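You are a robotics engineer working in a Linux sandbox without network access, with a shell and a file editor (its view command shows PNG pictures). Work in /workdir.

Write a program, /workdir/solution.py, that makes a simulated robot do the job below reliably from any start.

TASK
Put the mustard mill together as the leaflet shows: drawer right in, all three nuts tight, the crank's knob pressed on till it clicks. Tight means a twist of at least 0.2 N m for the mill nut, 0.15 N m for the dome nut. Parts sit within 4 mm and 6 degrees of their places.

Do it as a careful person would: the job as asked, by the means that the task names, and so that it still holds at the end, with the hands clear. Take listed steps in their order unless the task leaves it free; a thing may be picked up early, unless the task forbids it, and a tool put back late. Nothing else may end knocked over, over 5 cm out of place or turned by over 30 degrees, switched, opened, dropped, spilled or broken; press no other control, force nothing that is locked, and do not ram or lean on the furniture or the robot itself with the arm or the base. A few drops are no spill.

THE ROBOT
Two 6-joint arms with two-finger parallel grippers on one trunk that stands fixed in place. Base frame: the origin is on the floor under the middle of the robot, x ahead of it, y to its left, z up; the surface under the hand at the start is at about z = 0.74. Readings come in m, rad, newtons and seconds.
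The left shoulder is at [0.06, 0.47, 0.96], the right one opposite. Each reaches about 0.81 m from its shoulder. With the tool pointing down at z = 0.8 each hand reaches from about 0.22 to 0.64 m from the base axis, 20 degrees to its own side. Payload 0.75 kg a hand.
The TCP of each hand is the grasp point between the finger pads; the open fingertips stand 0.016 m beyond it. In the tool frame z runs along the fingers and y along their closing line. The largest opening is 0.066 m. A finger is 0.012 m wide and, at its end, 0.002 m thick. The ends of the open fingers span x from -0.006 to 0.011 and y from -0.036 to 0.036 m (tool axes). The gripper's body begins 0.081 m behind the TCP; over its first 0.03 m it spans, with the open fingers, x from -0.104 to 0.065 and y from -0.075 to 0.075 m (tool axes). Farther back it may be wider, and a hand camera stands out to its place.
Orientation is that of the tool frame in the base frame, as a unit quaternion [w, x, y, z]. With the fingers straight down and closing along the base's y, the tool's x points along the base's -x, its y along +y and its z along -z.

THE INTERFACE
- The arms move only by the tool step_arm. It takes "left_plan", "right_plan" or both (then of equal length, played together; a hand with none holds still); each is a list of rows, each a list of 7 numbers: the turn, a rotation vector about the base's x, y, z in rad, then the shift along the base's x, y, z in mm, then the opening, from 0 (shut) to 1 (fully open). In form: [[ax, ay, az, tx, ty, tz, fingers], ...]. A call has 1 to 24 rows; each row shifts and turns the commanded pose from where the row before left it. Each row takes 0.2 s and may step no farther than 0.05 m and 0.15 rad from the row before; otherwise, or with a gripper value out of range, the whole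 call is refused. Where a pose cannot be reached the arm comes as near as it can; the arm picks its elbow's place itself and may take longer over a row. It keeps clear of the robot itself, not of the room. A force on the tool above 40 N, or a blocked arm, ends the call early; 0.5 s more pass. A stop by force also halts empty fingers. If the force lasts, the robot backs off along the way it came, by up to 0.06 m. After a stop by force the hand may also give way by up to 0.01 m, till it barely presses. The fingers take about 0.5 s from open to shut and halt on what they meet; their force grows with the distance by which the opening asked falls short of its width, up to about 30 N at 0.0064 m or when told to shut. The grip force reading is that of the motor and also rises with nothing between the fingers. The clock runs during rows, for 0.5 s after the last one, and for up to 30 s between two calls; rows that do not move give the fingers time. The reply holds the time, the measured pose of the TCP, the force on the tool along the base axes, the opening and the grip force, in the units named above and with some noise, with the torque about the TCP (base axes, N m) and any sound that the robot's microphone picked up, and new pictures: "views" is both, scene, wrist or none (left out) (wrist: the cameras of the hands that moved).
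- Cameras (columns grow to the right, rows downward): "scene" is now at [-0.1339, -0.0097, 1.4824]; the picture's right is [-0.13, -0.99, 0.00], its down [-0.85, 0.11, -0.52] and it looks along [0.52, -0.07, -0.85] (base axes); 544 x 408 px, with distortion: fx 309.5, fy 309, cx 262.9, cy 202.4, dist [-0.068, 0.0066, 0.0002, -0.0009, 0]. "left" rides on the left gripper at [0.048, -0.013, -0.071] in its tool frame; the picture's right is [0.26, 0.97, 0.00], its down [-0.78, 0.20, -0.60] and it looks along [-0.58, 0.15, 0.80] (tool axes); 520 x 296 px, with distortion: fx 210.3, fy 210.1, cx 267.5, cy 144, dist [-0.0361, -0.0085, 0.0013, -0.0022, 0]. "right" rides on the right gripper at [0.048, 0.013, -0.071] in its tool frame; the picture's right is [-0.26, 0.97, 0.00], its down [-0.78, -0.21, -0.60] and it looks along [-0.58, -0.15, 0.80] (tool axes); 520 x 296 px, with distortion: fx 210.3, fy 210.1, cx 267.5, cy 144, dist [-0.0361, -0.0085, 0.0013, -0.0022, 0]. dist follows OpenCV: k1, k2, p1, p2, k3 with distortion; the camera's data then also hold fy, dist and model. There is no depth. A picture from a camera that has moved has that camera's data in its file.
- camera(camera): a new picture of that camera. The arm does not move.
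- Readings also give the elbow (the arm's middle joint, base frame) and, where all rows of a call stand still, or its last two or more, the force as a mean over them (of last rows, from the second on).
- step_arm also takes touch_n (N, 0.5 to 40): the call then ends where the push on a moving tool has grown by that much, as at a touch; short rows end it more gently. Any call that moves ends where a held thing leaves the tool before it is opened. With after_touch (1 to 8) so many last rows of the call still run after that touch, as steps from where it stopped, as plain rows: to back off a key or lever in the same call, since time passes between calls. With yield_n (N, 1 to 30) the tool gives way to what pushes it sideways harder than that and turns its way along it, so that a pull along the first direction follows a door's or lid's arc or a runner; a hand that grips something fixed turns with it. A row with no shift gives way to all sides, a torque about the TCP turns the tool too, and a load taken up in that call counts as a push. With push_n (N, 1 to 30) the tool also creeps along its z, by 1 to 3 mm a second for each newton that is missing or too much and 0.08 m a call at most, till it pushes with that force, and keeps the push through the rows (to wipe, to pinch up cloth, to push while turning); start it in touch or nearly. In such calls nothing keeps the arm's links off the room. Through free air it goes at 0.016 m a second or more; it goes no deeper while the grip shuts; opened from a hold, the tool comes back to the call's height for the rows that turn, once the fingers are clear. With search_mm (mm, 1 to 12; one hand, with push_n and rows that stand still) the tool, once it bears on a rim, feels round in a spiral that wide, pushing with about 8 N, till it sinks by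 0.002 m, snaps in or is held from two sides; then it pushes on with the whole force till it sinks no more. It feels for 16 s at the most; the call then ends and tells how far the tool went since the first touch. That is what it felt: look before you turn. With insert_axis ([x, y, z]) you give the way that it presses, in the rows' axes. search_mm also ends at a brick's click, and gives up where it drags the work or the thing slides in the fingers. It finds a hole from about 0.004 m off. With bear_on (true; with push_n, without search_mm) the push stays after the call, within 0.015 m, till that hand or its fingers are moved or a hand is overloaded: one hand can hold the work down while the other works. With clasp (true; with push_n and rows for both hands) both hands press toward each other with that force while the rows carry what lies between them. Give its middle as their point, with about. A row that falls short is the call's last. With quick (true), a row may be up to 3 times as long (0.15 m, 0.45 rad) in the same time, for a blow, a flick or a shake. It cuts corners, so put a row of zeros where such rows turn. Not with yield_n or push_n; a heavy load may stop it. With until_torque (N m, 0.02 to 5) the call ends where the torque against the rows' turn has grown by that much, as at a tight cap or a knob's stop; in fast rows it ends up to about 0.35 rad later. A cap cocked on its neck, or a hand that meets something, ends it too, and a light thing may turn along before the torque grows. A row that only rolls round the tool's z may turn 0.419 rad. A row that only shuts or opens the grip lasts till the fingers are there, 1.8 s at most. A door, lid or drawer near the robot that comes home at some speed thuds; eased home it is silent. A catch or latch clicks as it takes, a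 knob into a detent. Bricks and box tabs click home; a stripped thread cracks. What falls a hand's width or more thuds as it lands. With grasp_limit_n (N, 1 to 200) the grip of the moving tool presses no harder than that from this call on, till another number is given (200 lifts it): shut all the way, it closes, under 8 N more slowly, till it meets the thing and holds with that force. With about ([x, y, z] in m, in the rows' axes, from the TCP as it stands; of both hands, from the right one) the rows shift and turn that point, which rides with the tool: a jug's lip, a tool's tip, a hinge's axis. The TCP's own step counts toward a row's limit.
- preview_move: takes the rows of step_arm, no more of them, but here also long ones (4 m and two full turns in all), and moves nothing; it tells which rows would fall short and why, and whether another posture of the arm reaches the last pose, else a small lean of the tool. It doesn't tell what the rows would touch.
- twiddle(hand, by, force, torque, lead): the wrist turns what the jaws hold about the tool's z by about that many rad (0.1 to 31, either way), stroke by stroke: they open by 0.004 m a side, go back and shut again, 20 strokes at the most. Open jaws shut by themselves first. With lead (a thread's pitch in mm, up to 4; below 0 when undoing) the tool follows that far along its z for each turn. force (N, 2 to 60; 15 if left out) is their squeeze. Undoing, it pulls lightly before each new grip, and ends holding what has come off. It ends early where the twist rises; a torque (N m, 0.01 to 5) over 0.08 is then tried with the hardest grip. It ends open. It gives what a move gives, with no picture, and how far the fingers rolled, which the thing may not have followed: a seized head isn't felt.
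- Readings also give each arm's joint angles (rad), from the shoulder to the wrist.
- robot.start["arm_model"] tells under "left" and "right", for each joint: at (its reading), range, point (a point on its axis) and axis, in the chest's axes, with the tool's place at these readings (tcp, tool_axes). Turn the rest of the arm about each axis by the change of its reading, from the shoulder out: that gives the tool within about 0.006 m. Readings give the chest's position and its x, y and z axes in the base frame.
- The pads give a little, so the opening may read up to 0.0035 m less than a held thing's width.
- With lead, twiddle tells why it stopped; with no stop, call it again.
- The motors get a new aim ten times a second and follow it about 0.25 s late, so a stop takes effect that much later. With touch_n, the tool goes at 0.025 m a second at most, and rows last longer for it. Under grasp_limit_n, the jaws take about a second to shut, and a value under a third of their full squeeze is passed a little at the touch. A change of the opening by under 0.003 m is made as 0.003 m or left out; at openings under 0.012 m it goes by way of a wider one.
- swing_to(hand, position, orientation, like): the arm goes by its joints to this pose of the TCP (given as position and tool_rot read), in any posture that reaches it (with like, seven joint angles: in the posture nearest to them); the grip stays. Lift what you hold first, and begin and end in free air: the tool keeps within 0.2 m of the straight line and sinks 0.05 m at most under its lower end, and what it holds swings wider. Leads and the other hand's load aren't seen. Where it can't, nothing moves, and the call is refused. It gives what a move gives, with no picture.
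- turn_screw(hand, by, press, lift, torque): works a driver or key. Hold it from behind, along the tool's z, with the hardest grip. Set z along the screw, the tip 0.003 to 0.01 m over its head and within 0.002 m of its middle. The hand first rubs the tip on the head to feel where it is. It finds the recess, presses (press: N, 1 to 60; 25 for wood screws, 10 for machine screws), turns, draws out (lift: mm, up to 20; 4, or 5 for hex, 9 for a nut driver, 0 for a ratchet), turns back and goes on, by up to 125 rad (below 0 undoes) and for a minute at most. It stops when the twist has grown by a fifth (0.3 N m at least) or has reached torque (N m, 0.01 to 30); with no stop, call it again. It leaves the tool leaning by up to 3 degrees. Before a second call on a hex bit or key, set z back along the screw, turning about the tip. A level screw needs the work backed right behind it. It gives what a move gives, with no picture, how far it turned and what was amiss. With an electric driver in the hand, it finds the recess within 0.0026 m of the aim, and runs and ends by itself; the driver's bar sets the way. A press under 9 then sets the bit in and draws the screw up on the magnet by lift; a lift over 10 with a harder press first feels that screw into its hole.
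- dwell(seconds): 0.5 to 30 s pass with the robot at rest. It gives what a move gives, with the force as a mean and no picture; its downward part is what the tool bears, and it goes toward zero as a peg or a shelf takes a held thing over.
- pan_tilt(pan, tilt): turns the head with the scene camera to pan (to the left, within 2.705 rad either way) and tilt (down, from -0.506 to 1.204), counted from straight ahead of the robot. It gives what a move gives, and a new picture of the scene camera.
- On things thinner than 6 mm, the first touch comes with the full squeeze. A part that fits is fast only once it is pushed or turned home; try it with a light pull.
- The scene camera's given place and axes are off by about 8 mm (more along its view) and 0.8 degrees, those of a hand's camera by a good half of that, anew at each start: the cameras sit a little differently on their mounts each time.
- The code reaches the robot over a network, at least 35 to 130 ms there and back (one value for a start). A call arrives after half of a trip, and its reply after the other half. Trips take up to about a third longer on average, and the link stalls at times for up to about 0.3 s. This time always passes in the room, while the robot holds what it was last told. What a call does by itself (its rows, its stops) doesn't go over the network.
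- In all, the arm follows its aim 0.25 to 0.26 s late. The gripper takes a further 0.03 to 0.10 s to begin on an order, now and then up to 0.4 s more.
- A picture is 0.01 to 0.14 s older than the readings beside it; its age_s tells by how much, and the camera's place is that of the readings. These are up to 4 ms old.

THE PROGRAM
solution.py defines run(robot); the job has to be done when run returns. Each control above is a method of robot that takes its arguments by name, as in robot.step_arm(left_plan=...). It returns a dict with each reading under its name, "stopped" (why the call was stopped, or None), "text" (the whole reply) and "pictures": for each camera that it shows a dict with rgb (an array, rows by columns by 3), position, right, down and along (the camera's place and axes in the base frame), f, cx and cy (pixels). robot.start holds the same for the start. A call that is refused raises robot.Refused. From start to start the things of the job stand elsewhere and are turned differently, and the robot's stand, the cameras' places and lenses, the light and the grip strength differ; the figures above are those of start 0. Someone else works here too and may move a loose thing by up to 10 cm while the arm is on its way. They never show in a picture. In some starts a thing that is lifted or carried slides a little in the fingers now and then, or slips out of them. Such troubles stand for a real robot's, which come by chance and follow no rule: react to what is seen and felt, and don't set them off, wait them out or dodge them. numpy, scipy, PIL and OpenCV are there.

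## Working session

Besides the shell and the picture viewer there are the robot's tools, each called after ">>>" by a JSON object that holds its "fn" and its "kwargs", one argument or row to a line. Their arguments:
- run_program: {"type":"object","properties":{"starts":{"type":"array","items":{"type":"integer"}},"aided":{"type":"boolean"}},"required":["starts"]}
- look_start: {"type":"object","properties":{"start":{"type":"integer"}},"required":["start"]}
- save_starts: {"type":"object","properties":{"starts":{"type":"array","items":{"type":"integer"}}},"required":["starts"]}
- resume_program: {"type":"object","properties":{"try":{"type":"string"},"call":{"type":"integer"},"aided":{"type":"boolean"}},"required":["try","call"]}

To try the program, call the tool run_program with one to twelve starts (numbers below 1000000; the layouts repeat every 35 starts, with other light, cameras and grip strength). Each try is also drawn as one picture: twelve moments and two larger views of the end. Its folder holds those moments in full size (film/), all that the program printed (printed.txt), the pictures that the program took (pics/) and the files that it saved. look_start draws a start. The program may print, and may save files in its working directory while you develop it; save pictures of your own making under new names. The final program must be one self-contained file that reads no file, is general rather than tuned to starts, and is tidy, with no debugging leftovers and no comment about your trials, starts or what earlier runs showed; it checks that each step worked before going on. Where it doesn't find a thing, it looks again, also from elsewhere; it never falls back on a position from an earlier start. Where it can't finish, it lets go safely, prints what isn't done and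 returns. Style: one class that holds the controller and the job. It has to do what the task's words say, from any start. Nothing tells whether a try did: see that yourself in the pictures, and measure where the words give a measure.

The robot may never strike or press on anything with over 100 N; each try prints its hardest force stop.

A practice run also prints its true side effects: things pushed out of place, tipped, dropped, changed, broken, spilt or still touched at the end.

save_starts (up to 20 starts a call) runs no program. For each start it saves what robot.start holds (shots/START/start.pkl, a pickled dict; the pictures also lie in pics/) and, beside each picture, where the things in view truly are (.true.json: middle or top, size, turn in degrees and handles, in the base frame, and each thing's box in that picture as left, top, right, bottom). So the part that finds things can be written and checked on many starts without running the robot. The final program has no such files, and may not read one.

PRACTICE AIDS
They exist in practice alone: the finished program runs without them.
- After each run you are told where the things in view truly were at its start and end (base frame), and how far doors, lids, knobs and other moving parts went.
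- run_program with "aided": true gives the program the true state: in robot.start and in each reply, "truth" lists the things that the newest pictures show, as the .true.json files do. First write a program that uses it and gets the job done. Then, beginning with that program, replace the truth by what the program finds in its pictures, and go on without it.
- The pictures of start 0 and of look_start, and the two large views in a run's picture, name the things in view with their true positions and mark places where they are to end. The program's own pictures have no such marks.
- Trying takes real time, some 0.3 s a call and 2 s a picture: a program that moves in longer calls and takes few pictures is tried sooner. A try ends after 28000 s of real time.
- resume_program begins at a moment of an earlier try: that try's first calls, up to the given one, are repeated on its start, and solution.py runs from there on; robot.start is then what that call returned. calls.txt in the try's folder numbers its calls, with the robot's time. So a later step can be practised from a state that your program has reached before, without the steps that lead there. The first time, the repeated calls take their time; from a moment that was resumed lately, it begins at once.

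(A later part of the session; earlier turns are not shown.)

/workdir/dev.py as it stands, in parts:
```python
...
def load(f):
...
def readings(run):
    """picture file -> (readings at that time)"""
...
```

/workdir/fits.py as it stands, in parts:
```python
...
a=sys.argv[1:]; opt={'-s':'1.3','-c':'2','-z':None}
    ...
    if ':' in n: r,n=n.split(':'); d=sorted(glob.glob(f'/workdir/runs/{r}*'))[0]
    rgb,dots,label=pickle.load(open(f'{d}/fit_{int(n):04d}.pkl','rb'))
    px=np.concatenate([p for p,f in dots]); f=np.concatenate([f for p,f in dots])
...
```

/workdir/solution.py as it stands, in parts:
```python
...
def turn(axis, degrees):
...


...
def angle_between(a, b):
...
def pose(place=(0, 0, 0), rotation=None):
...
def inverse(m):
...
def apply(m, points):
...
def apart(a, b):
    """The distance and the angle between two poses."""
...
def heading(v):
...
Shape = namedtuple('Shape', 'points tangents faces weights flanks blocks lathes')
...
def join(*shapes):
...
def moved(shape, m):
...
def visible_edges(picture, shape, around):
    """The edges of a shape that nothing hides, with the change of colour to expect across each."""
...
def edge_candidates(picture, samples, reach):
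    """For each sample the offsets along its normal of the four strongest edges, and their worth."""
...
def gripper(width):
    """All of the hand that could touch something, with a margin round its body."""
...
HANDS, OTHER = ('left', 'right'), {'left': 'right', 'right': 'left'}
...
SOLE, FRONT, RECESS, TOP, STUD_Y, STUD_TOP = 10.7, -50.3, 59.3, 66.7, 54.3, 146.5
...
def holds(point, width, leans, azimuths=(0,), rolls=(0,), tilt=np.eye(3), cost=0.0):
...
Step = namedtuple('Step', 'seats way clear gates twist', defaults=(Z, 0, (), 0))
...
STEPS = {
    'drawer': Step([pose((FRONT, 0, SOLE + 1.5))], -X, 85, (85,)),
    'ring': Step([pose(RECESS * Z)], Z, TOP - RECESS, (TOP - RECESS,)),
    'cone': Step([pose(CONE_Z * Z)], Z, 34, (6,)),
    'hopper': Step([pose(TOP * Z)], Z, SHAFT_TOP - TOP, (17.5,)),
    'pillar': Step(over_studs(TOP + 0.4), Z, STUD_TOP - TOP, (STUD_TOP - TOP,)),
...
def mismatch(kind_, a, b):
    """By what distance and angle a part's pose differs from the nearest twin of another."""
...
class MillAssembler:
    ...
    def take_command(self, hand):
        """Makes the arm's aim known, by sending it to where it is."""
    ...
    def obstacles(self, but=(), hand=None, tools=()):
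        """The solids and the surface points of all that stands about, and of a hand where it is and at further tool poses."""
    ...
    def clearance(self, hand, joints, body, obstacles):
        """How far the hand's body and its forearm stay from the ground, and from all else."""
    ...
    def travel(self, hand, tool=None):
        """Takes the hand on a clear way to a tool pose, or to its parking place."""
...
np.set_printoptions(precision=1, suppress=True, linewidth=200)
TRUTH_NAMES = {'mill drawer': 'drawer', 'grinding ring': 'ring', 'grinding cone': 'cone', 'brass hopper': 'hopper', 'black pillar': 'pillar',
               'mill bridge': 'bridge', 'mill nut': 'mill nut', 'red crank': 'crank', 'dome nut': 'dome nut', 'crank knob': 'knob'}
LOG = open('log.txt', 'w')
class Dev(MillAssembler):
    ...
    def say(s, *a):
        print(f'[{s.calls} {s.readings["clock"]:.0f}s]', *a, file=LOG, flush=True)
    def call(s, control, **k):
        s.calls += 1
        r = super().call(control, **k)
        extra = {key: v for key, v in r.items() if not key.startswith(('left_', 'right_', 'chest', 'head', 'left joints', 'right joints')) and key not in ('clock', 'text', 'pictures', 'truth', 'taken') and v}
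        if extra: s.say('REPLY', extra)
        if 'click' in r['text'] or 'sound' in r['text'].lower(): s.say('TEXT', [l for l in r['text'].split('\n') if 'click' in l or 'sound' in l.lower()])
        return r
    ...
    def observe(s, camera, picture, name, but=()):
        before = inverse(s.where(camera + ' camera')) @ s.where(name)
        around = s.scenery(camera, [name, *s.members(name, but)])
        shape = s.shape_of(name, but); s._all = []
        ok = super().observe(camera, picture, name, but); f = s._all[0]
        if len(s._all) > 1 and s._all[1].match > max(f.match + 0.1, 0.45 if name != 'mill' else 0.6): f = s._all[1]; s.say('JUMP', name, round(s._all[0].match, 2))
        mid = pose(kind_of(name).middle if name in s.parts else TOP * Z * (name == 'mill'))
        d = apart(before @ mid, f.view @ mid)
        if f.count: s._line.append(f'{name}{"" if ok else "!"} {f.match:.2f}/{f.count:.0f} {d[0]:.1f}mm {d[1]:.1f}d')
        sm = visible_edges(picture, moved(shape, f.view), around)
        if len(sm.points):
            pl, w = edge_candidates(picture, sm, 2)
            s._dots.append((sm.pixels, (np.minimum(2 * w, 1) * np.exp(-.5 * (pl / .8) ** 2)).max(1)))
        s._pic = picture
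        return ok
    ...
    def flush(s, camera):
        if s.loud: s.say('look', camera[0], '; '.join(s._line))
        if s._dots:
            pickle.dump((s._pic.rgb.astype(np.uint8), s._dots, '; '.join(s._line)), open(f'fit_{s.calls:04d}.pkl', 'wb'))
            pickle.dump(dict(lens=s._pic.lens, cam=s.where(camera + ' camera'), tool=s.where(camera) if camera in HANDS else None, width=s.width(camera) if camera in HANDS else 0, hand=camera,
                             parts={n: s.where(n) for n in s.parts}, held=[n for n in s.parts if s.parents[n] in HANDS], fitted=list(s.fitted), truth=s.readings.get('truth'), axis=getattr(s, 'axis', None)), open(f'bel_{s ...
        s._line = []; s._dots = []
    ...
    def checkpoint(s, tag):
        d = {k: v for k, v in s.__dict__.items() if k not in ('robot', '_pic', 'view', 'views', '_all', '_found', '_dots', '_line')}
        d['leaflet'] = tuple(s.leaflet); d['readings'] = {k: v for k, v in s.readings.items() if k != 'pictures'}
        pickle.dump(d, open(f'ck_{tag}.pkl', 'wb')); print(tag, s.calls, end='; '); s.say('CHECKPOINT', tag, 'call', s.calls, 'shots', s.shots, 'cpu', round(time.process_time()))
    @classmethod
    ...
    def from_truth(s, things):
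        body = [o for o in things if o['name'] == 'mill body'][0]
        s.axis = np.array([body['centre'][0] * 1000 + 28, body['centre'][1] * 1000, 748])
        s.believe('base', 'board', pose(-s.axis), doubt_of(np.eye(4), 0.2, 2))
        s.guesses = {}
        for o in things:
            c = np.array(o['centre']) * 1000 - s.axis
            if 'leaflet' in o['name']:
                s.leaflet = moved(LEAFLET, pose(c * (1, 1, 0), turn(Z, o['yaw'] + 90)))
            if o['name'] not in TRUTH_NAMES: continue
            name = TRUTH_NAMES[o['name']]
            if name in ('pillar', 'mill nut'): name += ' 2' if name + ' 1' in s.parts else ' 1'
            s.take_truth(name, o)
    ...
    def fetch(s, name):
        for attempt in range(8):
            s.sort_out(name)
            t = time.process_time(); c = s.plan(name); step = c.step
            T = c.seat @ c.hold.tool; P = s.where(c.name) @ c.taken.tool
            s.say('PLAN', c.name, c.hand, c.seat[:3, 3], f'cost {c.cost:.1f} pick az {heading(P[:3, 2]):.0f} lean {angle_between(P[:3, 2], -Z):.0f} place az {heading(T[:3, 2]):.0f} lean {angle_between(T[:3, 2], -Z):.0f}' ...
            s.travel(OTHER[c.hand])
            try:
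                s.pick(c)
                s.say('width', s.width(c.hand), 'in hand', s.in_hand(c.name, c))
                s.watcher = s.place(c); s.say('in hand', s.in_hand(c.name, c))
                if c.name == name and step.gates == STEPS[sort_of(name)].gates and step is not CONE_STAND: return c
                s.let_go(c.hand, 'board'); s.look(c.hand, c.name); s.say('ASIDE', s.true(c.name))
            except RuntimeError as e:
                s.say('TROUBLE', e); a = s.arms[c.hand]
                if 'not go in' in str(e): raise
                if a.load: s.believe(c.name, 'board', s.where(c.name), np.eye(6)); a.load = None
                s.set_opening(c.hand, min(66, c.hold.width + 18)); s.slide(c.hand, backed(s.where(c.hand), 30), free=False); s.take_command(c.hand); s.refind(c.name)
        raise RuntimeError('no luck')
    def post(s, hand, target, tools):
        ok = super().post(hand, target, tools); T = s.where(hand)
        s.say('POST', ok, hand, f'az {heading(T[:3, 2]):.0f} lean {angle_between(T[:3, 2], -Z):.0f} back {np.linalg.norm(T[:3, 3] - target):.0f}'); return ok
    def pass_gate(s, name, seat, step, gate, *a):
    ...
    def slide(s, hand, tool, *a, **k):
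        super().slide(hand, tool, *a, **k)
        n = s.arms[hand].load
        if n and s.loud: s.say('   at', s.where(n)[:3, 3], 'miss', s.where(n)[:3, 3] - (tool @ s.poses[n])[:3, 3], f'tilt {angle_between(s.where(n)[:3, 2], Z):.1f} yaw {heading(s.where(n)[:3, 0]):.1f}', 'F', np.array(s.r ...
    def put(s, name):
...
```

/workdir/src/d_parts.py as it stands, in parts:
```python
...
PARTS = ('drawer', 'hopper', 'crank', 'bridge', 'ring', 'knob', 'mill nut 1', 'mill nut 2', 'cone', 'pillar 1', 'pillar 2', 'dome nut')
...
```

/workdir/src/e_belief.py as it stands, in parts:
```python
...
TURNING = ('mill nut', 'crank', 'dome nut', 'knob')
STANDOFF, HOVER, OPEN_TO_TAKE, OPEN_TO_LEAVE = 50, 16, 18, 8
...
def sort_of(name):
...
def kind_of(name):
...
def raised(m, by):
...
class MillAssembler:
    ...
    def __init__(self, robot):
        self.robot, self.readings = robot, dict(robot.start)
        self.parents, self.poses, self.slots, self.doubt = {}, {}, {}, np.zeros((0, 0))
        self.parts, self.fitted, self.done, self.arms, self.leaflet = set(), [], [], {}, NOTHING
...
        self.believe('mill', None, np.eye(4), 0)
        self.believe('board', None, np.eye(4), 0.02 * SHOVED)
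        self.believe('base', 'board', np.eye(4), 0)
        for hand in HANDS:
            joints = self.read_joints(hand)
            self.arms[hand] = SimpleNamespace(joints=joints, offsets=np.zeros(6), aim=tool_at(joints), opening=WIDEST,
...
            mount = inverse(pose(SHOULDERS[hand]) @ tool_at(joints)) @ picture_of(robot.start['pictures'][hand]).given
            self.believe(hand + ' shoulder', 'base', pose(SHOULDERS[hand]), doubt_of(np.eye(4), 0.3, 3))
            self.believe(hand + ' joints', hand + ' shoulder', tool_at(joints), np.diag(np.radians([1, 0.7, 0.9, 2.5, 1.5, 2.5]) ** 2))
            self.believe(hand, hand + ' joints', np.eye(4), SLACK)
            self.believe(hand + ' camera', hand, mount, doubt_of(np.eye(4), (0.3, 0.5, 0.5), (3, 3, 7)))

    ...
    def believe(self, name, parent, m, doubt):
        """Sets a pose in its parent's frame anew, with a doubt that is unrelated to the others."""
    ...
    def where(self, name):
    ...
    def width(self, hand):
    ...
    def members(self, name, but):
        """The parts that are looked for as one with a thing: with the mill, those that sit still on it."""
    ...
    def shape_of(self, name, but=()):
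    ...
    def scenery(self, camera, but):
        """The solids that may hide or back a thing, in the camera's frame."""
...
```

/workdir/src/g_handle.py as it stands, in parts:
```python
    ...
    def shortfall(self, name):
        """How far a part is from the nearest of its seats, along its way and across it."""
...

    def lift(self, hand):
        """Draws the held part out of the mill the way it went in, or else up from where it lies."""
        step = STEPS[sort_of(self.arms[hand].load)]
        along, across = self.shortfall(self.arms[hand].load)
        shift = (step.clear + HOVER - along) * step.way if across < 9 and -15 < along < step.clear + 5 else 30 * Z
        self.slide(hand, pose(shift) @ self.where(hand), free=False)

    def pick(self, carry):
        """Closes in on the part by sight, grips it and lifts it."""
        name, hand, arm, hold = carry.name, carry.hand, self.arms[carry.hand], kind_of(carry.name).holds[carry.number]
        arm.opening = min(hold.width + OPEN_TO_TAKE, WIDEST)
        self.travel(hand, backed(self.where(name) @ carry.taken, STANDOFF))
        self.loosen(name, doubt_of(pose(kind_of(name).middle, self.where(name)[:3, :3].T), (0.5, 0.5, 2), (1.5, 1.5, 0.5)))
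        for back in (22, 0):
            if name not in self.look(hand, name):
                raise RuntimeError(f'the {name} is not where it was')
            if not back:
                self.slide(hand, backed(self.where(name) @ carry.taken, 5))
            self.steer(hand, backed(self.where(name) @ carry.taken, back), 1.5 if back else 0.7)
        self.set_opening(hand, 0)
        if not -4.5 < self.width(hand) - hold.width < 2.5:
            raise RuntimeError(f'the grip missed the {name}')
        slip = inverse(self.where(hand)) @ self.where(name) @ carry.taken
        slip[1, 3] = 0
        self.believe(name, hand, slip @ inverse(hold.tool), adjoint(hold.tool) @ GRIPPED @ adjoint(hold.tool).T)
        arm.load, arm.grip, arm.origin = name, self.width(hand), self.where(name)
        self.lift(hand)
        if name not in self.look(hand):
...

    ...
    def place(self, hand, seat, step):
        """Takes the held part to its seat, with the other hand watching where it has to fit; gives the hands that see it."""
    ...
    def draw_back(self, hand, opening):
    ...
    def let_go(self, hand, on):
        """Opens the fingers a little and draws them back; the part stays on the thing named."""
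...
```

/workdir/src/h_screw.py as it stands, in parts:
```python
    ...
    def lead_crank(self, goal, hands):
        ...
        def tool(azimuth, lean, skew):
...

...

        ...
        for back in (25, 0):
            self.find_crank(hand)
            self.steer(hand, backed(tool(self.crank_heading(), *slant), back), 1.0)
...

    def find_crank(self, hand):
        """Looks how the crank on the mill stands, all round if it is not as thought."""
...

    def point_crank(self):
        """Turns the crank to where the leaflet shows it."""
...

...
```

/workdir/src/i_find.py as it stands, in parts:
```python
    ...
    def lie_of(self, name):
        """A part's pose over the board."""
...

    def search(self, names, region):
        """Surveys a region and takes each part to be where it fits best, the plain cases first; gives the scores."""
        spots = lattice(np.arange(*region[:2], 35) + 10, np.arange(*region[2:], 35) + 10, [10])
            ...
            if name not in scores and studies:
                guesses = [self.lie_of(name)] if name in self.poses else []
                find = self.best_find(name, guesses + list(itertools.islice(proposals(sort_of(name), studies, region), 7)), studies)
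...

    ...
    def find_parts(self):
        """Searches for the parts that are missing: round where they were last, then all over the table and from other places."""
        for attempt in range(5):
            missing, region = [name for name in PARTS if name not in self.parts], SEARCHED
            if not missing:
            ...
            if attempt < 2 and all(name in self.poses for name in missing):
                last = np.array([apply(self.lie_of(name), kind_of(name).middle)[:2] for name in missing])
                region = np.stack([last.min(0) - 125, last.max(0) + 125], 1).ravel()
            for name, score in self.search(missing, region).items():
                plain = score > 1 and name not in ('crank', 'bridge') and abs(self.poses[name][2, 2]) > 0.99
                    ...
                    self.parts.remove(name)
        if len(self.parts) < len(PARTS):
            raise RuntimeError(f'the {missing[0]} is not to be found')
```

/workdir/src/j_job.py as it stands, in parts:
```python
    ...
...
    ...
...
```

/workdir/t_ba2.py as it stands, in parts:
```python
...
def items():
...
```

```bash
            self.believe('crank', 'mill', pose(CRANK_Z * Z, turn(Z, self.crank_heading())), doubt_of(np.eye(4), 0.5, 0.3))
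            self.draw_back('left', 40)
        elif name == 'knob' and not self.clicked():
            self.press_knob()
        self.done.append(name)

    def put_on(self, sort):
        """Carries parts till all of this sort are home."""
        for _ in range(10):
            names = [name for name in PARTS if sort_of(name) == sort and name not in self.done]
            if not names:
                return
            self.find_parts()
            seated = [name for name in names if name in self.fitted or self.seated(name)]
            if seated:
                self.secure(seated[0])
                continue
            carry = cheapest(self.plan(name) for name in names)
            if not carry:
                self.unsure = names[0]
                raise RuntimeError(f'no hand can bring the {sort} to its place')
            self.sounds.clear()
            self.move(carry)
        raise RuntimeError(f'the {sort} does not stay in its place')

    def recover(self):
        """Gets both hands out of what they were at. A part still held goes back; the one in question is to be found anew."""
        for hand in sorted(HANDS, key=lambda hand: bool(self.arms[hand].load)):
            arm = self.arms[hand]
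            if arm.load and self.width(hand) > max(arm.grip - 4, arm.grip / 2):
                self.lift(hand)
                self.take_command(hand)
                self.place(hand, arm.origin, Step([arm.origin]))
                self.let_go(hand, 'board')
            elif min(self.clearance(hand, arm.joints, gripper(round(self.width(hand))), self.obstacles())) < 20:
                if arm.load:
                    self.let_go(hand, 'board')
                else:
                    self.draw_back(hand, max(self.width(hand) + OPEN_TO_LEAVE, arm.opening))
            if arm.load:
                self.believe(arm.load, 'board', pose(ground_under(self.lie_of(arm.load)[:3, 3])), np.eye(6))
                arm.load = None
            self.take_command(hand)
            self.travel(hand)
        self.parts.discard(self.unsure)
        self.fitted, self.unsure = [name for name in self.fitted if name in self.parts], None

    def persist(self, action, *arguments):
        """Tries a step of the job again after each trouble."""
        for attempt in range(7):
            try:
                if attempt:
                    self.recover()
                return action(*arguments)
            except (RuntimeError, self.robot.Refused) as trouble:
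                print(f'Trouble: {trouble}.')
                self.note('TROUBLE', trouble)
        raise RuntimeError('the trouble lasts')

    def assemble(self):
        try:
            self.persist(self.find_mill)
            for sort in STEPS:
                if sort == 'knob':
                    self.persist(self.point_crank)
                self.persist(self.put_on, sort)
            self.persist(self.point_crank)
            print('The mustard mill is put together.')
        except RuntimeError as trouble:
            undone = [name for name in PARTS if name not in self.done] or ['turning the crank as the leaflet shows it']
            print(f"Stopped, as {trouble}. Not done: {', '.join(undone)}.")
        with contextlib.suppress(RuntimeError):
            self.persist(self.recover)

    def note(self, *a, **k):
        pass

    def note_finds(self, *a, **k):
        pass


def run(robot):
    MillAssembler(robot).assemble()
EOF
python3 - <<'EOF'
def sub(path, old, new, count=1):
    s = open(path).read(); assert s.count(old) >= 1, (path, old); open(path, 'w').write(s.replace(old, new, count))
import os; os.chdir('/workdir')
sub('src/a_geom.py','import functools\n','import contextlib\nimport functools\n')
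sub('src/e_belief.py',"CRANK_PLAY = doubt_of(pose(5 * Z), (1, 3, 4), 0.05)","CRANK_PLAY, CRANK_DROOP = doubt_of(pose(5 * Z), (1, 3, 4), 0.05), turned_about(7 * X, turn(Y, 9))")
sub('src/e_belief.py',"self.view, self.tried, self.sounds, self.chance = None, Counter(), [], np.random.default_rng(0)","self.view, self.unsure, self.tried, self.sounds, self.chance = None, None, Counter(), [], np.random.default_rng(0)")
sub('src/e_belief.py',"opening=WIDEST, load=None,\n                                              sides=np.zeros(6), trim=np.zeros(6))","opening=WIDEST,\n                                              sides=np.zeros(6), trim=np.zeros(6), load=None, grip=None, origin=None)")
sub('src/d_parts.py',"BOARD, TABLE_TOP = (-225, 85, -380, 380), -8.0","BOARD, SEARCHED, TABLE_TOP = (-225, 85, -380, 380), (-260, 261, -420, 421), -8.0")
EOF
```

```text
(no output)
```

```bash
cd /workdir && python3 - <<'EOF'
def sub(path, old, new, count=1):
    s = open(path).read(); assert s.count(old) >= 1, (path, old); open(path, 'w').write(s.replace(old, new, count))
p='src/g_handle.py'
sub(p,'''    def lift(self, hand):
        """Draws the held part out of the mill the way it went in, or else up from where it lies."""
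        step = STEPS[sort_of(self.arms[hand].load)]
        along, across = self.shortfall(self.arms[hand].load)
        shift = (step.clear + HOVER - along) * step.way if across < 9 and -15 < along < step.clear + 5 else 30 * Z
        self.slide(hand, pose(shift) @ self.where(hand), free=False)
''','''    def way_out(self, name):
        """The step that would bring a part to where it is now: by its own way if it is in the mill, else from above."""
        step, (along, across) = STEPS[sort_of(name)], self.shortfall(name)
        if across < 9 and -15 < along < step.clear + 5:
            return Step([self.where(name)], step.way, step.clear - along)
        return Step([self.where(name)], Z, 14)

    def lift(self, hand):
        step = self.way_out(self.arms[hand].load)
        self.slide(hand, pose((step.clear + HOVER) * step.way) @ self.where(hand), free=False)
''')
sub(p,"arm.load, arm.grip, arm.origin = name, self.width(hand), self.where(name)","arm.load, arm.grip, arm.way_back = name, self.width(hand), self.way_out(name)")
sub('src/e_belief.py',"origin=None","way_back=None")
p='src/j_job.py'
s=open(p).read(); a=s.index("        for hand in sorted(HANDS, key=lambda hand: bool"); b=s.index("        self.parts.discard(self.unsure)")
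open(p,'w').write(s[:a]+'''        for hand in sorted(HANDS, key=lambda hand: bool(self.arms[hand].load)):
            arm = self.arms[hand]
            if arm.load and self.width(hand) > max(arm.grip - 4, arm.grip / 2):
                self.lift(hand)
                self.take_command(hand)
                self.place(hand, arm.way_back.seats[0], arm.way_back)
                self.let_go(hand, 'board')
            elif arm.load:
                name, arm.load = arm.load, None
                m = self.lie_of(name)
                self.believe(name, 'board', raised(m, -apply(m, kind_of(name).skin)[:, 2].min()), np.eye(6))
                self.draw_back(hand, arm.grip + OPEN_TO_LEAVE)
            elif min(self.clearance(hand, arm.joints, gripper(round(self.width(hand))), self.obstacles())) < 20:
                self.draw_back(hand, max(self.width(hand) + OPEN_TO_LEAVE, arm.opening))
            self.take_command(hand)
            self.travel(hand)
'''+s[b:])
p='src/h_screw.py'
s=open(p).read(); a=s.index("    def find_crank("); b=s.index("    def point_crank(")
open(p,'w').write(s[:a]+'''    def check_crank(self, hand):
        """Looks whether the crank stands on the mill as thought; if not, takes the swing that fits best for the next try."""
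        if 'crank' in self.look(hand, 'crank'):
            return
        swung, matches = [pose(rotation=turn(Z, swing)) @ self.poses['crank'] for swing in range(0, 360, 10)], []
        for self.poses['crank'] in swung:
            found = self.measure(hand, self.view.picture, 'crank')[0]
            matches.append(found.match * min(found.count / 60, 1))
        self.poses['crank'] = swung[np.argmax(matches) * (max(matches) > 0.5)]
        raise RuntimeError('the crank is not where it was')

'''+s[b:].replace('find_crank','check_crank'))
sub(p,'self.find_crank','self.check_crank')
p='src/i_find.py'
sub(p,'''    def search(self, names, region):
        """Surveys a region and takes each part to be where it fits best, the plain cases first; gives the scores."""''','''    def search(self, names, region, lasts):
        """Surveys a region and takes each part to be where it fits best, the plain cases first; gives the scores."""''')
sub(p,"guesses = [self.lie_of(name)] if name in self.poses else []","guesses = [lasts[name]] if name in lasts else []")
sub(p,'''        for attempt in range(5):
            missing, region''','''        lasts = {name: self.lie_of(name) for name in PARTS if name in self.poses}
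        for attempt in range(5):
            missing, region''')
sub(p,'''                last = np.array([apply(self.lie_of(name), kind_of(name).middle)[:2] for name in missing])
                region = np.stack([last.min(0) - 125, last.max(0) + 125], 1).ravel()
            for name, score in self.search(missing, region).items():''','''                places = np.array([apply(lasts.get(name, self.lie_of(name)), kind_of(name).middle)[:2] for name in missing])
                region = np.stack([places.min(0) - 125, places.max(0) + 125], 1).ravel()
            for name, score in self.search(missing, region, lasts).items():''')
sub(p,'''        if len(self.parts) < len(PARTS):
            raise RuntimeError(f'the {missing[0]} is not to be found')
''','''        if len(self.parts) < len(PARTS):
            raise RuntimeError(f"the {' and the '.join(sorted(set(PARTS) - self.parts))} cannot be found")
''')
EOF
cat > x_dev.py <<'EOF'


import pickle, time, os, traceback, sys
np.set_printoptions(precision=1, suppress=True, linewidth=200)
TRUTH_NAMES = {'mill drawer': 'drawer', 'grinding ring': 'ring', 'grinding cone': 'cone', 'brass hopper': 'hopper', 'black pillar': 'pillar',
               'mill bridge': 'bridge', 'mill nut': 'mill nut', 'red crank': 'crank', 'dome nut': 'dome nut', 'crank knob': 'knob'}
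LOG = open('log.txt', 'w')
class Dev(MillAssembler):
    calls = 0; shots = 0; loud = 1; _all = []; _line = []; _dots = []; axis = None
    def __init__(s, robot):
        super().__init__(robot)
        body = [o for o in robot.start.get('truth', []) if o['name'] == 'mill body']
        if body: s.axis = np.array([body[0]['centre'][0] * 1000 + 28, body[0]['centre'][1] * 1000, 748])
    def say(s, *a):
        print(f'[{s.calls} {s.readings["clock"]:.0f}s]', *a, file=LOG, flush=True)
    def note(s, *a, truth=()):
        if a[0] == 'TROUBLE': a = (*a, [f'{f.name}:{f.lineno}' for f in traceback.extract_tb(a[1].__traceback__)[1:] if f.name not in ('call',)][:7])
        s.say(*a, *[str(s.true(n)).split('|')[0] for n in truth])
    def note_finds(s, name, finds):
        out = []
        for f in sorted(finds, key=lambda f: -f.score):
            if all((mismatch(kind_of(name), f.pose, g.pose) > (4, 6)).any() for g in out): out.append(f)
        s.say('FINDS', name, ' | '.join(f'{f.score:.2f} {apply(f.pose, kind_of(name).middle).round().astype(int)} t{angle_between(f.pose[:3, 2], Z):.0f} y{heading(f.pose[:3, 0 if f.pose[2, 2] > .9 else 2]):.0f}' for f in out[:3]), '||', str(s.true(name, out[0].pose)).split('|')[0].split(':')[-1] if out else '')
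    def call(s, control, **k):
        s.calls += 1
        r = super().call(control, **k)
        extra = {key: v for key, v in r.items() if not key.startswith(('left_', 'right_', 'chest', 'head', 'left joints', 'right joints')) and key not in ('clock', 'text', 'pictures', 'truth', 'taken') and v}
        if extra: s.say('REPLY', extra)
        return r
    def snap(s, camera):
        s.shots += 1
        return super().snap(camera)
    def measure(s, camera, picture, name, but=()):
        out = super().measure(camera, picture, name, but); s._all.append(out[0])
        return out
    def observe(s, camera, picture, name, but=()):
        before = inverse(s.where(camera + ' camera')) @ s.where(name)
        around = s.scenery(camera, [name, *s.members(name, but)])
        shape = s.shape_of(name, but); s._all = []
        ok = super().observe(camera, picture, name, but); f = s._all[0]
        if len(s._all) > 1 and s._all[1].match > max(f.match + 0.1, 0.45 if name != 'mill' else 0.6): f = s._all[1]; s.say('JUMP', name, round(s._all[0].match, 2))
        mid = pose(kind_of(name).middle if name in s.parts else TOP * Z * (name == 'mill'))
        d = apart(before @ mid, f.view @ mid)
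        if f.count: s._line.append(f'{name}{"" if ok else "!"} {f.match:.2f}/{f.count:.0f} {d[0]:.1f}mm {d[1]:.1f}d')
        sm = visible_edges(picture, moved(shape, f.view), around)
        if len(sm.points):
            pl, w = edge_candidates(picture, sm, 2)
            s._dots.append((sm.pixels, (np.minimum(2 * w, 1) * np.exp(-.5 * (pl / .8) ** 2)).max(1)))
        s._pic = picture
        return ok
    def look(s, hand, *names):
        s._line = []; s._dots = []
        seen = super().look(hand, *names)
        s.say('look', hand[0], '; '.join(s._line))
        ok, png = cv2.imencode('.png', s._pic.rgb.astype(np.uint8))
        pickle.dump(dict(png=png, dots=s._dots, label='; '.join(s._line), lens=s._pic.lens, camera=s.view.camera, hands=tuple(s.view.hands), board=s.where('board'), leaflet=tuple(s.leaflet),
                         parts={n: s.where(n) for n in s.parts}, truth=s.readings.get('truth'), axis=s.axis), open(f'fit_{s.calls:04d}.pkl', 'wb'))
        return seen
    def checkpoint(s, tag):
        d = {k: v for k, v in s.__dict__.items() if k not in ('robot', '_pic', 'view', '_all', '_dots', '_line')}
        d['leaflet'] = tuple(s.leaflet); d['readings'] = {k: v for k, v in s.readings.items() if k != 'pictures'}
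        d['arms'] = {h: {**a.__dict__, 'way_back': a.way_back and tuple(a.way_back)} for h, a in s.arms.items()}
        pickle.dump(d, open(f'ck_{tag}.pkl', 'wb')); s.say('CHECKPOINT', tag, 'call', s.calls, 'shots', s.shots, 'cpu', round(time.process_time()))
    @classmethod
    def restore(cls, robot, path):
        s = cls.__new__(cls); s.__dict__.update(pickle.load(open(path, 'rb'))); s.leaflet = Shape(*s.leaflet); s.robot = robot
        s.arms = {h: SimpleNamespace(**{**a, 'way_back': a['way_back'] and Step(*a['way_back'])}) for h, a in s.arms.items()}
        s.readings.update(robot.start); s.resumed = True
        return s
    resumed = False
    def find_mill(s):
        if not s.resumed: super().find_mill(); s.say('MILL', inverse(s.where('base'))[:3, 3], s.axis); s.checkpoint('mill')
    def find_parts(s):
        n = s.calls; super().find_parts()
        if s.calls > n: s.checkpoint(f'found{s.calls}')
    def true(s, name, m=None):
        if s.axis is None: return None
        want = [k for k, v in TRUTH_NAMES.items() if v == name.rstrip(' 12')][0]
        m = s.lie_of(name) if m is None else m; c = apply(m, kind_of(name).middle)
        os_ = [(np.array(o['centre']) * 1000 - s.axis, o) for o in s.readings.get('truth', []) + (s.robot.start.get('truth', []) if not s.fitted and not s.tried else []) if o['name'] == want]
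        if not os_: return None
        p, o = min(os_, key=lambda a: np.linalg.norm(a[0] - c))
        return f'{name}: true {p} yaw {o["yaw"]} tilt {o["tilt"]} | believed {c} tilt {angle_between(m[:3, 2], Z):.1f} yaw {heading(m[:3, 0]):.0f}'
    def inspect(s, name):
        s.say('INSPECT', name); return super().inspect(name)
    def move(s, c):
        T = c.seat @ kind_of(c.name).holds[c.number].tool; P = s.where(c.name) @ c.taken
        s.say('PLAN', c.name, c.hand, c.step.on, c.seat[:3, 3], f'cost {c.cost:.1f} pick az {heading(P[:3, 2]):.0f} lean {angle_between(P[:3, 2], -Z):.0f} place az {heading(T[:3, 2]):.0f} lean {angle_between(T[:3, 2], -Z):.0f}')
        super().move(c); s.say('MOVED', s.true(c.name), np.array(s.shortfall(c.name))); s.checkpoint(f'moved{s.calls}')
    def lift(s, hand):
        s.say('width', s.width(hand)); super().lift(hand)
    def secure(s, name):
        super().secure(name); s.checkpoint(name.replace(' ', ''))
    def point_crank(s):
        super().point_crank(); s.say('POINTED', s.true('crank')); s.checkpoint(f'pointed{s.calls}')
    def post(s, hand, target, *a, **k):
        ok = super().post(hand, target, *a, **k); T = s.where(hand)
        s.say('post', ok, hand, f'az {heading(T[:3, 2]):.0f} lean {angle_between(T[:3, 2], -Z):.0f} back {np.linalg.norm(T[:3, 3] - target):.0f}'); return ok
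    def pass_gate(s, name, seat, step, gate, *a):
        n = s.calls; super().pass_gate(name, seat, step, gate, *a); s.say('PASSED', name, round(gate), 'calls', s.calls - n)
    def slide(s, hand, tool, *a, **k):
        super().slide(hand, tool, *a, **k)
        n = s.arms[hand].load
        if n: s.say('   at', s.where(n)[:3, 3], 'miss', s.where(n)[:3, 3] - (tool @ s.poses[n])[:3, 3], f'tilt {angle_between(s.where(n)[:3, 2], Z):.1f} yaw {heading(s.where(n)[:3, 0]):.1f}', 'F', np.array(s.readings[hand + '_force']))
EOF
cat > mk.sh <<'EOF'
cat src/[a-k]*_*.py x_dev.py $1 > solution.py; python3 -m pyflakes solution.py 2>/dev/null | grep -v "redefinition\|imported but" ; python3 -c "compile(open('solution.py').read(),'s','exec')"
EOF
cat > f1.py <<'EOF'
def run(robot):
    s = Dev(robot)
    try: s.assemble()
    except Exception: traceback.print_exc(file=sys.stdout, limit=-3)
    print('calls', s.calls, 'cpu', round(time.process_time()))
EOF
cat > f0.py <<'EOF'
def run(robot):
    s = Dev(robot)
    try: s.persist(s.find_mill); s.persist(s.find_parts)
    except Exception: traceback.print_exc(file=sys.stdout, limit=-3)
    print('calls', s.calls, 'cpu', round(time.process_time()))
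EOF
python3 - <<'EOF'
s=open('/workdir/fits.py').read()
s=s.replace("rgb,dots,label=pickle.load(open(f'{d}/fit_{int(n):04d}.pkl','rb'))","D=pickle.load(open(f'{d}/fit_{int(n):04d}.pkl','rb')); rgb,dots,label=cv2.imdecode(D['png'],1),D['dots'] or [(np.zeros((0,2)),np.zeros(0))],D['label']")
open('/workdir/fits.py','w').write(s)
EOF
sh mk.sh f1.py; df -h . | tail -1
```

```text
/dev/vda        252G  5.4G   76G   7% /
```

>>> {"fn": "run_program", "kwargs": {
  "starts": [3,8],
  "aided": true
}}

```text
start 3: the program ran to its end; ended at 3002 s after 2027 calls; force stops 0; side effects: none; picture: runs/036_start3/film.png
truly, at the start (base frame, m): mill drawer middle [0.347, 0.088, 0.766], turned 49.0 degrees; grinding ring middle [0.316, -0.121, 0.761], turned 43.0 degrees; grinding cone middle [0.524, -0.384, 0.809], turned 52.0 degrees; brass hopper middle [0.551, 0.232, 0.773], turned -31.0 degrees; black pillar middle [0.563, -0.299, 0.777], turned 134.0 degrees; black pillar middle [0.667, -0.338, 0.769], turned 165.0 degrees; mill bridge middle [0.46, 0.223, 0.76], turned -90.0 degrees; red crank middle [0.356, 0.229, 0.765], turned 162.0 degrees; mill nut middle [0.417, -0.277, 0.755], turned 47.0 degrees; mill nut middle [0.398, -0.394, 0.755], turned -31.0 degrees; dome nut middle [0.365, -0.252, 0.757], turned 114.0 degrees; crank knob middle [0.295, -0.404, 0.761], turned 23.0 degrees; mill work board middle [0.44, -0.067, 0.752], turned -90.0 degrees; mill body middle [0.482, -0.067, 0.821], turned -90.0 degrees
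truly, at the end (base frame, m): mill drawer middle [0.489, -0.065, 0.778], turned -90.0 degrees; grinding ring middle [0.513, -0.065, 0.82], turned -32.0 degrees; grinding cone middle [0.513, -0.065, 0.86], turned -104.0 degrees; brass hopper middle [0.513, -0.066, 0.84], turned -104.0 degrees; black pillar middle [0.513, -0.12, 0.844], turned -106.0 degrees; black pillar middle [0.513, -0.012, 0.844], turned -76.0 degrees; mill bridge middle [0.514, -0.066, 0.878], turned -90.0 degrees; red crank middle [0.512, -0.104, 0.914], turned -92.0 degrees; mill nut middle [0.513, -0.012, 0.89], turned -109.0 degrees; mill nut middle [0.513, -0.12, 0.89], turned 86.0 degrees; dome nut middle [0.513, -0.066, 0.921], turned -129.0 degrees; crank knob middle [0.511, -0.144, 0.928], turned 140.0 degrees
Trouble: the right arm stopped in row 5 (right hand): the held thing left the tool; the commanded pose is now the measured one.
Trouble: the right arm stopped in row 4 (right hand): the held thing left the tool; the commanded pose is now the measured one.
The mustard mill is put together.
calls 2027 cpu 209

start 8: the program ran to its end; ended at 3849 s after 2395 calls; force stops 0; side effects: none; picture: runs/036_start8/film.png
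truly, at the start (base frame, m): mill drawer middle [0.414, 0.133, 0.766], turned -90.0 degrees; grinding ring middle [0.374, -0.082, 0.761], turned 99.0 degrees; grinding cone middle [0.441, -0.307, 0.809], turned -81.0 degrees; brass hopper middle [0.594, 0.197, 0.773], turned 169.0 degrees; black pillar middle [0.597, -0.29, 0.777], turned -102.0 degrees; black pillar middle [0.617, -0.135, 0.777], turned -1.0 degrees; mill bridge middle [0.51, 0.273, 0.76], turned -90.0 degrees; red crank middle [0.411, 0.315, 0.766], turned -33.0 degrees; mill nut middle [0.486, -0.137, 0.755], turned -36.0 degrees; mill nut middle [0.498, -0.297, 0.755], turned 147.0 degrees; dome nut middle [0.378, -0.266, 0.757], turned 154.0 degrees; crank knob middle [0.47, -0.364, 0.761], turned 60.0 degrees; mill work board middle [0.49, -0.017, 0.752], turned -90.0 degrees; mill body middle [0.532, -0.017, 0.821], turned -90.0 degrees
truly, at the end (base frame, m): mill drawer middle [0.539, -0.019, 0.778], turned -92.0 degrees; grinding ring middle [0.564, -0.02, 0.82], turned -29.0 degrees; grinding cone middle [0.563, -0.019, 0.86], turned -35.0 degrees; brass hopper middle [0.565, -0.019, 0.84], turned 106.0 degrees; black pillar middle [0.561, -0.073, 0.844], turned -85.0 degrees; black pillar middle [0.565, 0.034, 0.844], turned 17.0 degrees; mill bridge middle [0.563, -0.02, 0.878], turned -92.0 degrees; red crank middle [0.567, -0.058, 0.914], turned -83.0 degrees; mill nut middle [0.565, 0.034, 0.89], turned -134.0 degrees; mill nut middle [0.561, -0.074, 0.89], turned -141.0 degrees; dome nut middle [0.563, -0.019, 0.921], turned -42.0 degrees; crank knob middle [0.493, -0.125, 0.761], turned 116.0 degrees
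Trouble: the right arm stopped in row 5 (right hand): the held thing left the tool; the commanded pose is now the measured one.
Trouble: the right arm stopped in row 3 (right hand): the held thing left the tool; the commanded pose is now the measured one.
Trouble: the grip missed the dome nut.
Trouble: the right arm stopped in row 3 (right hand): the held thing left the tool; the commanded pose is now the measured one.
Trouble: the right arm stopped in row 1 (right hand): the held thing left the tool; the commanded pose is now the measured one.
Trouble: the right arm stopped in row 3 (right hand): the held thing left the tool; the commanded pose is now the measured one.
Trouble: the knob is not where it was put.
Trouble: no hand can bring the knob to its place.
Trouble: no hand can bring the knob to its place.
Trouble: no hand can bring the knob to its place.
Trouble: no hand can bring the knob to its place.
Trouble: no hand can bring the knob to its place.
Trouble: no hand can bring the knob to its place.
Stopped, as the trouble lasts. Not done: knob.
calls 2395 cpu 354
```

```bash
cd /workdir && grep -h "FINDS\|INSPECT\|MILL\|CHECKPOINT found" runs/036_start3/log.txt | sed 's/  */ /g; s/\[ /[/g' | cut -c1-200 | head -30; grep -h "STROKE\|friction\|TROUBLE" runs/036_start3/log.txt | sed 's/  */ /g; s/\[ /[/g; s/true //; s/mill nut/n/' | cut -c1-130 | awk 'NR<4 || /TROUBLE|friction/ || /gap [0-1]\./'
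```

```text
[15 39s] MILL [506.7 -71.1 750.2] [510. -67. 748.]
[51 127s] FINDS drawer 1.03 [-164 156 18] t1 y138 | 0.86 [-182 173 16] t1 y-41 | 0.40 [-200 164 18] t0 y-165 || true [-163. 155. 18.] yaw 49.0 tilt 0 
[51 127s] FINDS hopper 0.94 [43 299 23] t1 y-1 || true [41. 299. 25.] yaw -31.0 tilt 0 
[51 127s] FINDS crank 0.61 [-150 301 17] t16 y159 | 0.59 [-155 302 17] t15 y-13 | 0.33 [-188 304 17] t23 y-4 || true [-154. 296. 17.] yaw 162.0 tilt 23 
[51 127s] FINDS bridge 1.16 [-49 290 7] t0 y-0 | 0.80 [-49 272 6] t0 y0 | 0.76 [-49 350 6] t0 y-180 || true [-50. 290. 12.] yaw -90.0 tilt 0 
[51 127s] FINDS ring 1.03 [-194 -54 12] t0 y-0 | 0.19 [-92 -20 13] t0 y0 || true [-194. -54. 13.] yaw 43.0 tilt 0 
[51 127s] FINDS knob 1.17 [-215 -337 12] t90 y-66 | 1.00 [-216 -335 12] t90 y112 | 0.68 [-219 -341 13] t90 y-1 || true [-215. -337. 13.] yaw 23.0 tilt 90 
[51 127s] FINDS mill nut 1 1.06 [-93 -210 6] t0 y0 | 1.02 [-111 -327 6] t0 y0 || true [-93. -210. 7.] yaw 47.0 tilt 0 
[51 127s] FINDS mill nut 2 1.02 [-111 -327 6] t0 y0 || true [-112. -327. 7.] yaw -31.0 tilt 0 
[51 127s] FINDS cone 1.05 [16 -316 61] t0 y1 | 0.49 [38 -278 9] t100 y58 | 0.46 [-4 296 12] t97 y180 || true [14. -317. 61.] yaw 52.0 tilt 0 
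[51 127s] FINDS pillar 1 1.21 [54 -233 28] t0 y-0 | 1.14 [159 -272 20] t1 y0 | 0.85 [-25 0 9] t90 y-90 || true [53. -232. 29.] yaw 134.0 tilt 0 
[51 127s] FINDS pillar 2 1.14 [159 -272 20] t1 y0 | 0.85 [-25 0 9] t90 y-90 | 0.68 [176 -273 19] t32 y179 || true [157. -271. 21.] yaw 165.0 tilt 0 
[51 127s] FINDS dome nut 1.08 [-145 -186 9] t0 y-1 | 0.88 [-189 -52 9] t0 y1 | 0.69 [47 305 9] t0 y0 || true [-145. -185. 9.] yaw 114.0 tilt 0 
[51 127s] FINDS crank 0.61 [-150 301 17] t16 y159 | 0.59 [-155 302 17] t15 y-13 | 0.33 [-188 304 17] t23 y-4 || true [-154. 296. 17.] yaw 162.0 tilt 23 
[51 127s] INSPECT hopper
[56 168s] FINDS hopper 0.93 [42 299 24] t0 y-1 || true [41. 299. 25.] yaw -31.0 tilt 0 
[56 168s] INSPECT bridge
[60 180s] FINDS bridge 1.18 [-49 288 11] t3 y0 | 1.06 [-50 288 11] t19 y0 || true [-50. 290. 12.] yaw -90.0 tilt 0 
[60 180s] INSPECT knob
[66 198s] FINDS knob 1.25 [-215 -336 12] t91 y-66 | 1.07 [-215 -334 12] t85 y115 | 1.04 [-215 -336 14] t91 y113 || true [-215. -337. 13.] yaw 23.0 tilt 90 
[66 198s] INSPECT crank
[72 218s] FINDS crank 0.69 [-149 300 16] t14 y162 | 0.53 [-149 303 20] t24 y158 | 0.51 [-148 304 21] t23 y157 || true [-154. 296. 17.] yaw 162.0 tilt 23 
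[82 248s] FINDS crank 0.76 [-150 301 13] t15 y162 | 0.61 [-151 300 13] t9 y-17 | 0.33 [-111 296 13] t0 y180 || true [-154. 296. 17.] yaw 162.0 tilt 23 
[82 248s] FINDS crank 0.76 [-150 301 13] t15 y162 | 0.61 [-151 300 13] t9 y-17 | 0.33 [-111 296 13] t0 y180 || true [-154. 296. 17.] yaw 162.0 tilt 23 
[82 248s] INSPECT crank
[86 257s] FINDS crank 0.74 [-153 297 18] t3 y163 | 0.72 [-152 297 14] t6 y163 | 0.69 [-154 298 25] t8 y163 || true [-154. 296. 17.] yaw 162.0 tilt 23 
[86 257s] CHECKPOINT found86 call 86 shots 34 cpu 52
[387 764s] FINDS mill nut 1 0.74 [-94 -211 7] t0 y105 || true [-94. -210. 7.] yaw 49.0 tilt 0 
[387 764s] FINDS mill nut 1 0.74 [-94 -211 7] t0 y105 || true [-94. -210. 7.] yaw 49.0 tilt 0 
[387 764s] INSPECT mill nut 1
[372 724s] TROUBLE the right arm stopped in row 5 (right hand): the held thing left the tool; the commanded pose is now the measur
[438 865s] friction right 0 180 30 [12.8 15.2 19.3 17.8 19.2 22.1 15.6 16.5 13.2 12.5]
[460 894s] STROKE 150 gap 7.98 [3 2 1 -1 -4 -5 -2 -2 -3 0] n 2: [0. -54. 149.] yaw -30.0 tilt 0 
[672 1179s] STROKE 1650 gap 1.62 [-1 2 -1 -4 -13 -6 0 -1 1 4] n 2: [1. -54. 144.] yaw -76.0 tilt 0 
[691 1205s] STROKE 1800 gap 1.09 [3 2 5 -6 4 -4 -8 5 3 -2] n 2: [1. -54. 143.] yaw 135.0 tilt 0 
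[712 1233s] STROKE 1950 gap 0.41 [7 9 3 3 -3 -1 2 5 2 -3] n 2: [1. -54. 143.] yaw -15.0 tilt 0 
[733 1261s] STROKE 2100 gap 0.02 [1 6 0 1 -1 -12 -3 0 -2 3] n 2: [1. -54. 142.] yaw -165.0 tilt 0 
[804 1361s] TROUBLE the right arm stopped in row 4 (right hand): the held thing left the tool; the commanded pose is now the measu
[871 1495s] friction left 50 5 -100 [13.7 10.2 6.1 11.6 13. 11.6 19.8]
[1185 1890s] STROKE 1785 gap 1.91 [10 11 7 -4 6 2 -7] n 1: [1. 55. 143.] yaw -67.0 tilt 0 
[1205 1915s] STROKE 1890 gap 1.41 [3 3 3 -7 3 6 -16] n 1: [1. 55. 143.] yaw -174.0 tilt 0 
[1223 1937s] STROKE 1995 gap 0.88 [11 6 2 -7 -3 3 -3] n 1: [1. 55. 143.] yaw 81.0 tilt 0 
[1241 1959s] STROKE 2100 gap 0.46 [14 10 3 -8 1 4 0] n 1: [0. 55. 142.] yaw -25.0 tilt 0 
[1259 1981s] STROKE 2175 gap 0.06 [10 4 3 16 27] n 1: [0. 56. 142.] yaw -105.0 tilt 0 
[1421 2219s] friction right 50 115 15 [18.8 17. 6. 9.7 -3.1 6.9 14.2]
[1765 2640s] STROKE 2100 gap 1.92 [6 -3 10 -1 4 1 -5] dome nut: [3. 1. 173.] yaw -142.0 tilt 0 crank: true [-1. 39. 165.] yaw 96.0
[1782 2661s] STROKE 2200 gap 1.61 [7 10 24 9 6 5 5] dome nut: [3. 0. 173.] yaw 119.0 tilt 0 crank: true [-2. 39. 166.] yaw 98.0 ti
[1802 2684s] STROKE 2300 gap 1.41 [17 18 9 0 -4 2 -6] dome nut: [4. 0. 173.] yaw 31.0 tilt 0 crank: true [39. 16. 166.] yaw 24.0 t
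[1821 2707s] STROKE 2400 gap 1.12 [2 6 5 6 2 3 -3] dome nut: [4. 0. 173.] yaw -66.0 tilt 0 crank: true [15. -36. 166.] yaw -73.0 t
[1841 2730s] STROKE 2500 gap 1.22 [3 5 13 1 9 10 -1] dome nut: [3. 1. 173.] yaw -166.0 tilt 0 crank: true [-35. -3. 166.] yaw -174
[1861 2754s] STROKE 2600 gap 1.24 [7 -4 12 6 5 31 27] dome nut: [3. 0. 173.] yaw 95.0 tilt 0 crank: true [-13. 35. 166.] yaw 115.0
[1876 2772s] STROKE 2630 gap 1.35 [41 43] dome nut: [3. 0. 173.] yaw 74.0 tilt 0 crank: true [-11. 36. 166.] yaw 111.0 tilt 0 
```

```bash
cd /workdir && for r in 036_start3 036_start8; do grep CHECKPOINT runs/$r/log.txt | while read a b c tag rest; do echo "$(stat -c %y runs/$r/ck_$tag.pkl | cut -c12-19) $b $tag $rest"; done | awk 'NR%2==1' ; echo; done; stat -c '%y %n' runs/036_start*/film.png runs/035_start*/film.png runs/035_start*/views.pkl runs/031_start*/film.png; nproc
```

```text
18:24:54 39s] mill call 15 shots 4 cpu 4
18:28:32 281s] moved103 call 103 shots 39 cpu 53
18:30:03 335s] drawer call 133 shots 48 cpu 57
18:30:58 388s] ring call 165 shots 57 cpu 60
18:31:53 440s] cone call 197 shots 66 cpu 64
18:32:53 495s] hopper call 229 shots 75 cpu 67
18:33:58 552s] pillar1 call 264 shots 84 cpu 71
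18:35:36 638s] moved316 call 316 shots 98 cpu 77
18:37:14 698s] moved358 call 358 shots 109 cpu 81
18:38:18 780s] found392 call 392 shots 117 cpu 90
18:59:29 1315s] millnut2 call 772 shots 159 cpu 125
19:01:01 1414s] found823 call 823 shots 171 cpu 137
19:26:14 2002s] millnut1 call 1276 shots 225 cpu 162
19:29:02 2084s] moved1331 call 1331 shots 239 cpu 167
19:30:17 2131s] crank call 1367 shots 248 cpu 171
20:08:04 2779s] domenut call 1880 shots 315 cpu 195
20:11:46 2943s] moved1991 call 1991 shots 344 cpu 206
20:12:43 2989s] pointed2021 call 2021 shots 350 cpu 209

18:24:51 36s] mill call 15 shots 4 cpu 3
18:28:16 240s] moved102 call 102 shots 37 cpu 47
18:29:08 303s] found132 call 132 shots 43 cpu 52
18:30:02 349s] ring call 160 shots 52 cpu 55
18:31:04 402s] cone call 193 shots 61 cpu 59
18:32:06 458s] hopper call 230 shots 70 cpu 63
18:33:14 508s] pillar1 call 261 shots 79 cpu 68
18:35:01 594s] moved315 call 315 shots 93 cpu 74
18:36:08 647s] moved355 call 355 shots 104 cpu 78
18:37:03 691s] moved384 call 384 shots 113 cpu 82
19:01:10 1332s] millnut1 call 860 shots 171 cpu 121
19:22:55 1805s] millnut2 call 1226 shots 223 cpu 152
19:25:30 1889s] moved1284 call 1284 shots 237 cpu 159
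19:26:30 1932s] moved1311 call 1311 shots 246 cpu 161
20:07:40 2706s] found1848 call 1848 shots 331 cpu 209
20:18:50 3062s] found2033 call 2033 shots 369 cpu 241
20:24:23 3206s] pointed2127 call 2127 shots 385 cpu 252
20:30:38 3501s] found2264 call 2264 shots 427 cpu 288
20:33:01 3670s] found2327 call 2327 shots 451 cpu 321
20:35:23 3837s] found2391 call 2391 shots 474 cpu 352

1970-01-01 00:00:00.000000000 +0000 runs/036_start3/film.png
1970-01-01 00:00:00.000000000 +0000 runs/036_start8/film.png
1970-01-01 00:00:00.000000000 +0000 runs/035_start0/film.png
1970-01-01 00:00:00.000000000 +0000 runs/035_start16/film.png
1970-01-01 00:00:00.000000000 +0000 runs/035_start20/film.png
1970-01-01 00:00:00.000000000 +0000 runs/035_start21/film.png
1970-01-01 00:00:00.000000000 +0000 runs/035_start29/film.png
1970-01-01 00:00:00.000000000 +0000 runs/035_start3/film.png
1970-01-01 00:00:00.000000000 +0000 runs/035_start33/film.png
1970-01-01 00:00:00.000000000 +0000 runs/035_start9/film.png
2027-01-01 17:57:47.172424186 +0000 runs/035_start0/views.pkl
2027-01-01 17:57:49.764424295 +0000 runs/035_start16/views.pkl
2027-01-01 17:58:10.644425176 +0000 runs/035_start20/views.pkl
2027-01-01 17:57:51.612424373 +0000 runs/035_start21/views.pkl
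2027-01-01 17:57:52.508424411 +0000 runs/035_start29/views.pkl
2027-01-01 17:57:53.168424439 +0000 runs/035_start3/views.pkl
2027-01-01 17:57:53.284424444 +0000 runs/035_start33/views.pkl
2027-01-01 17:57:47.076424182 +0000 runs/035_start9/views.pkl
1970-01-01 00:00:00.000000000 +0000 runs/031_start4/film.png
1970-01-01 00:00:00.000000000 +0000 runs/031_start8/film.png
2
```

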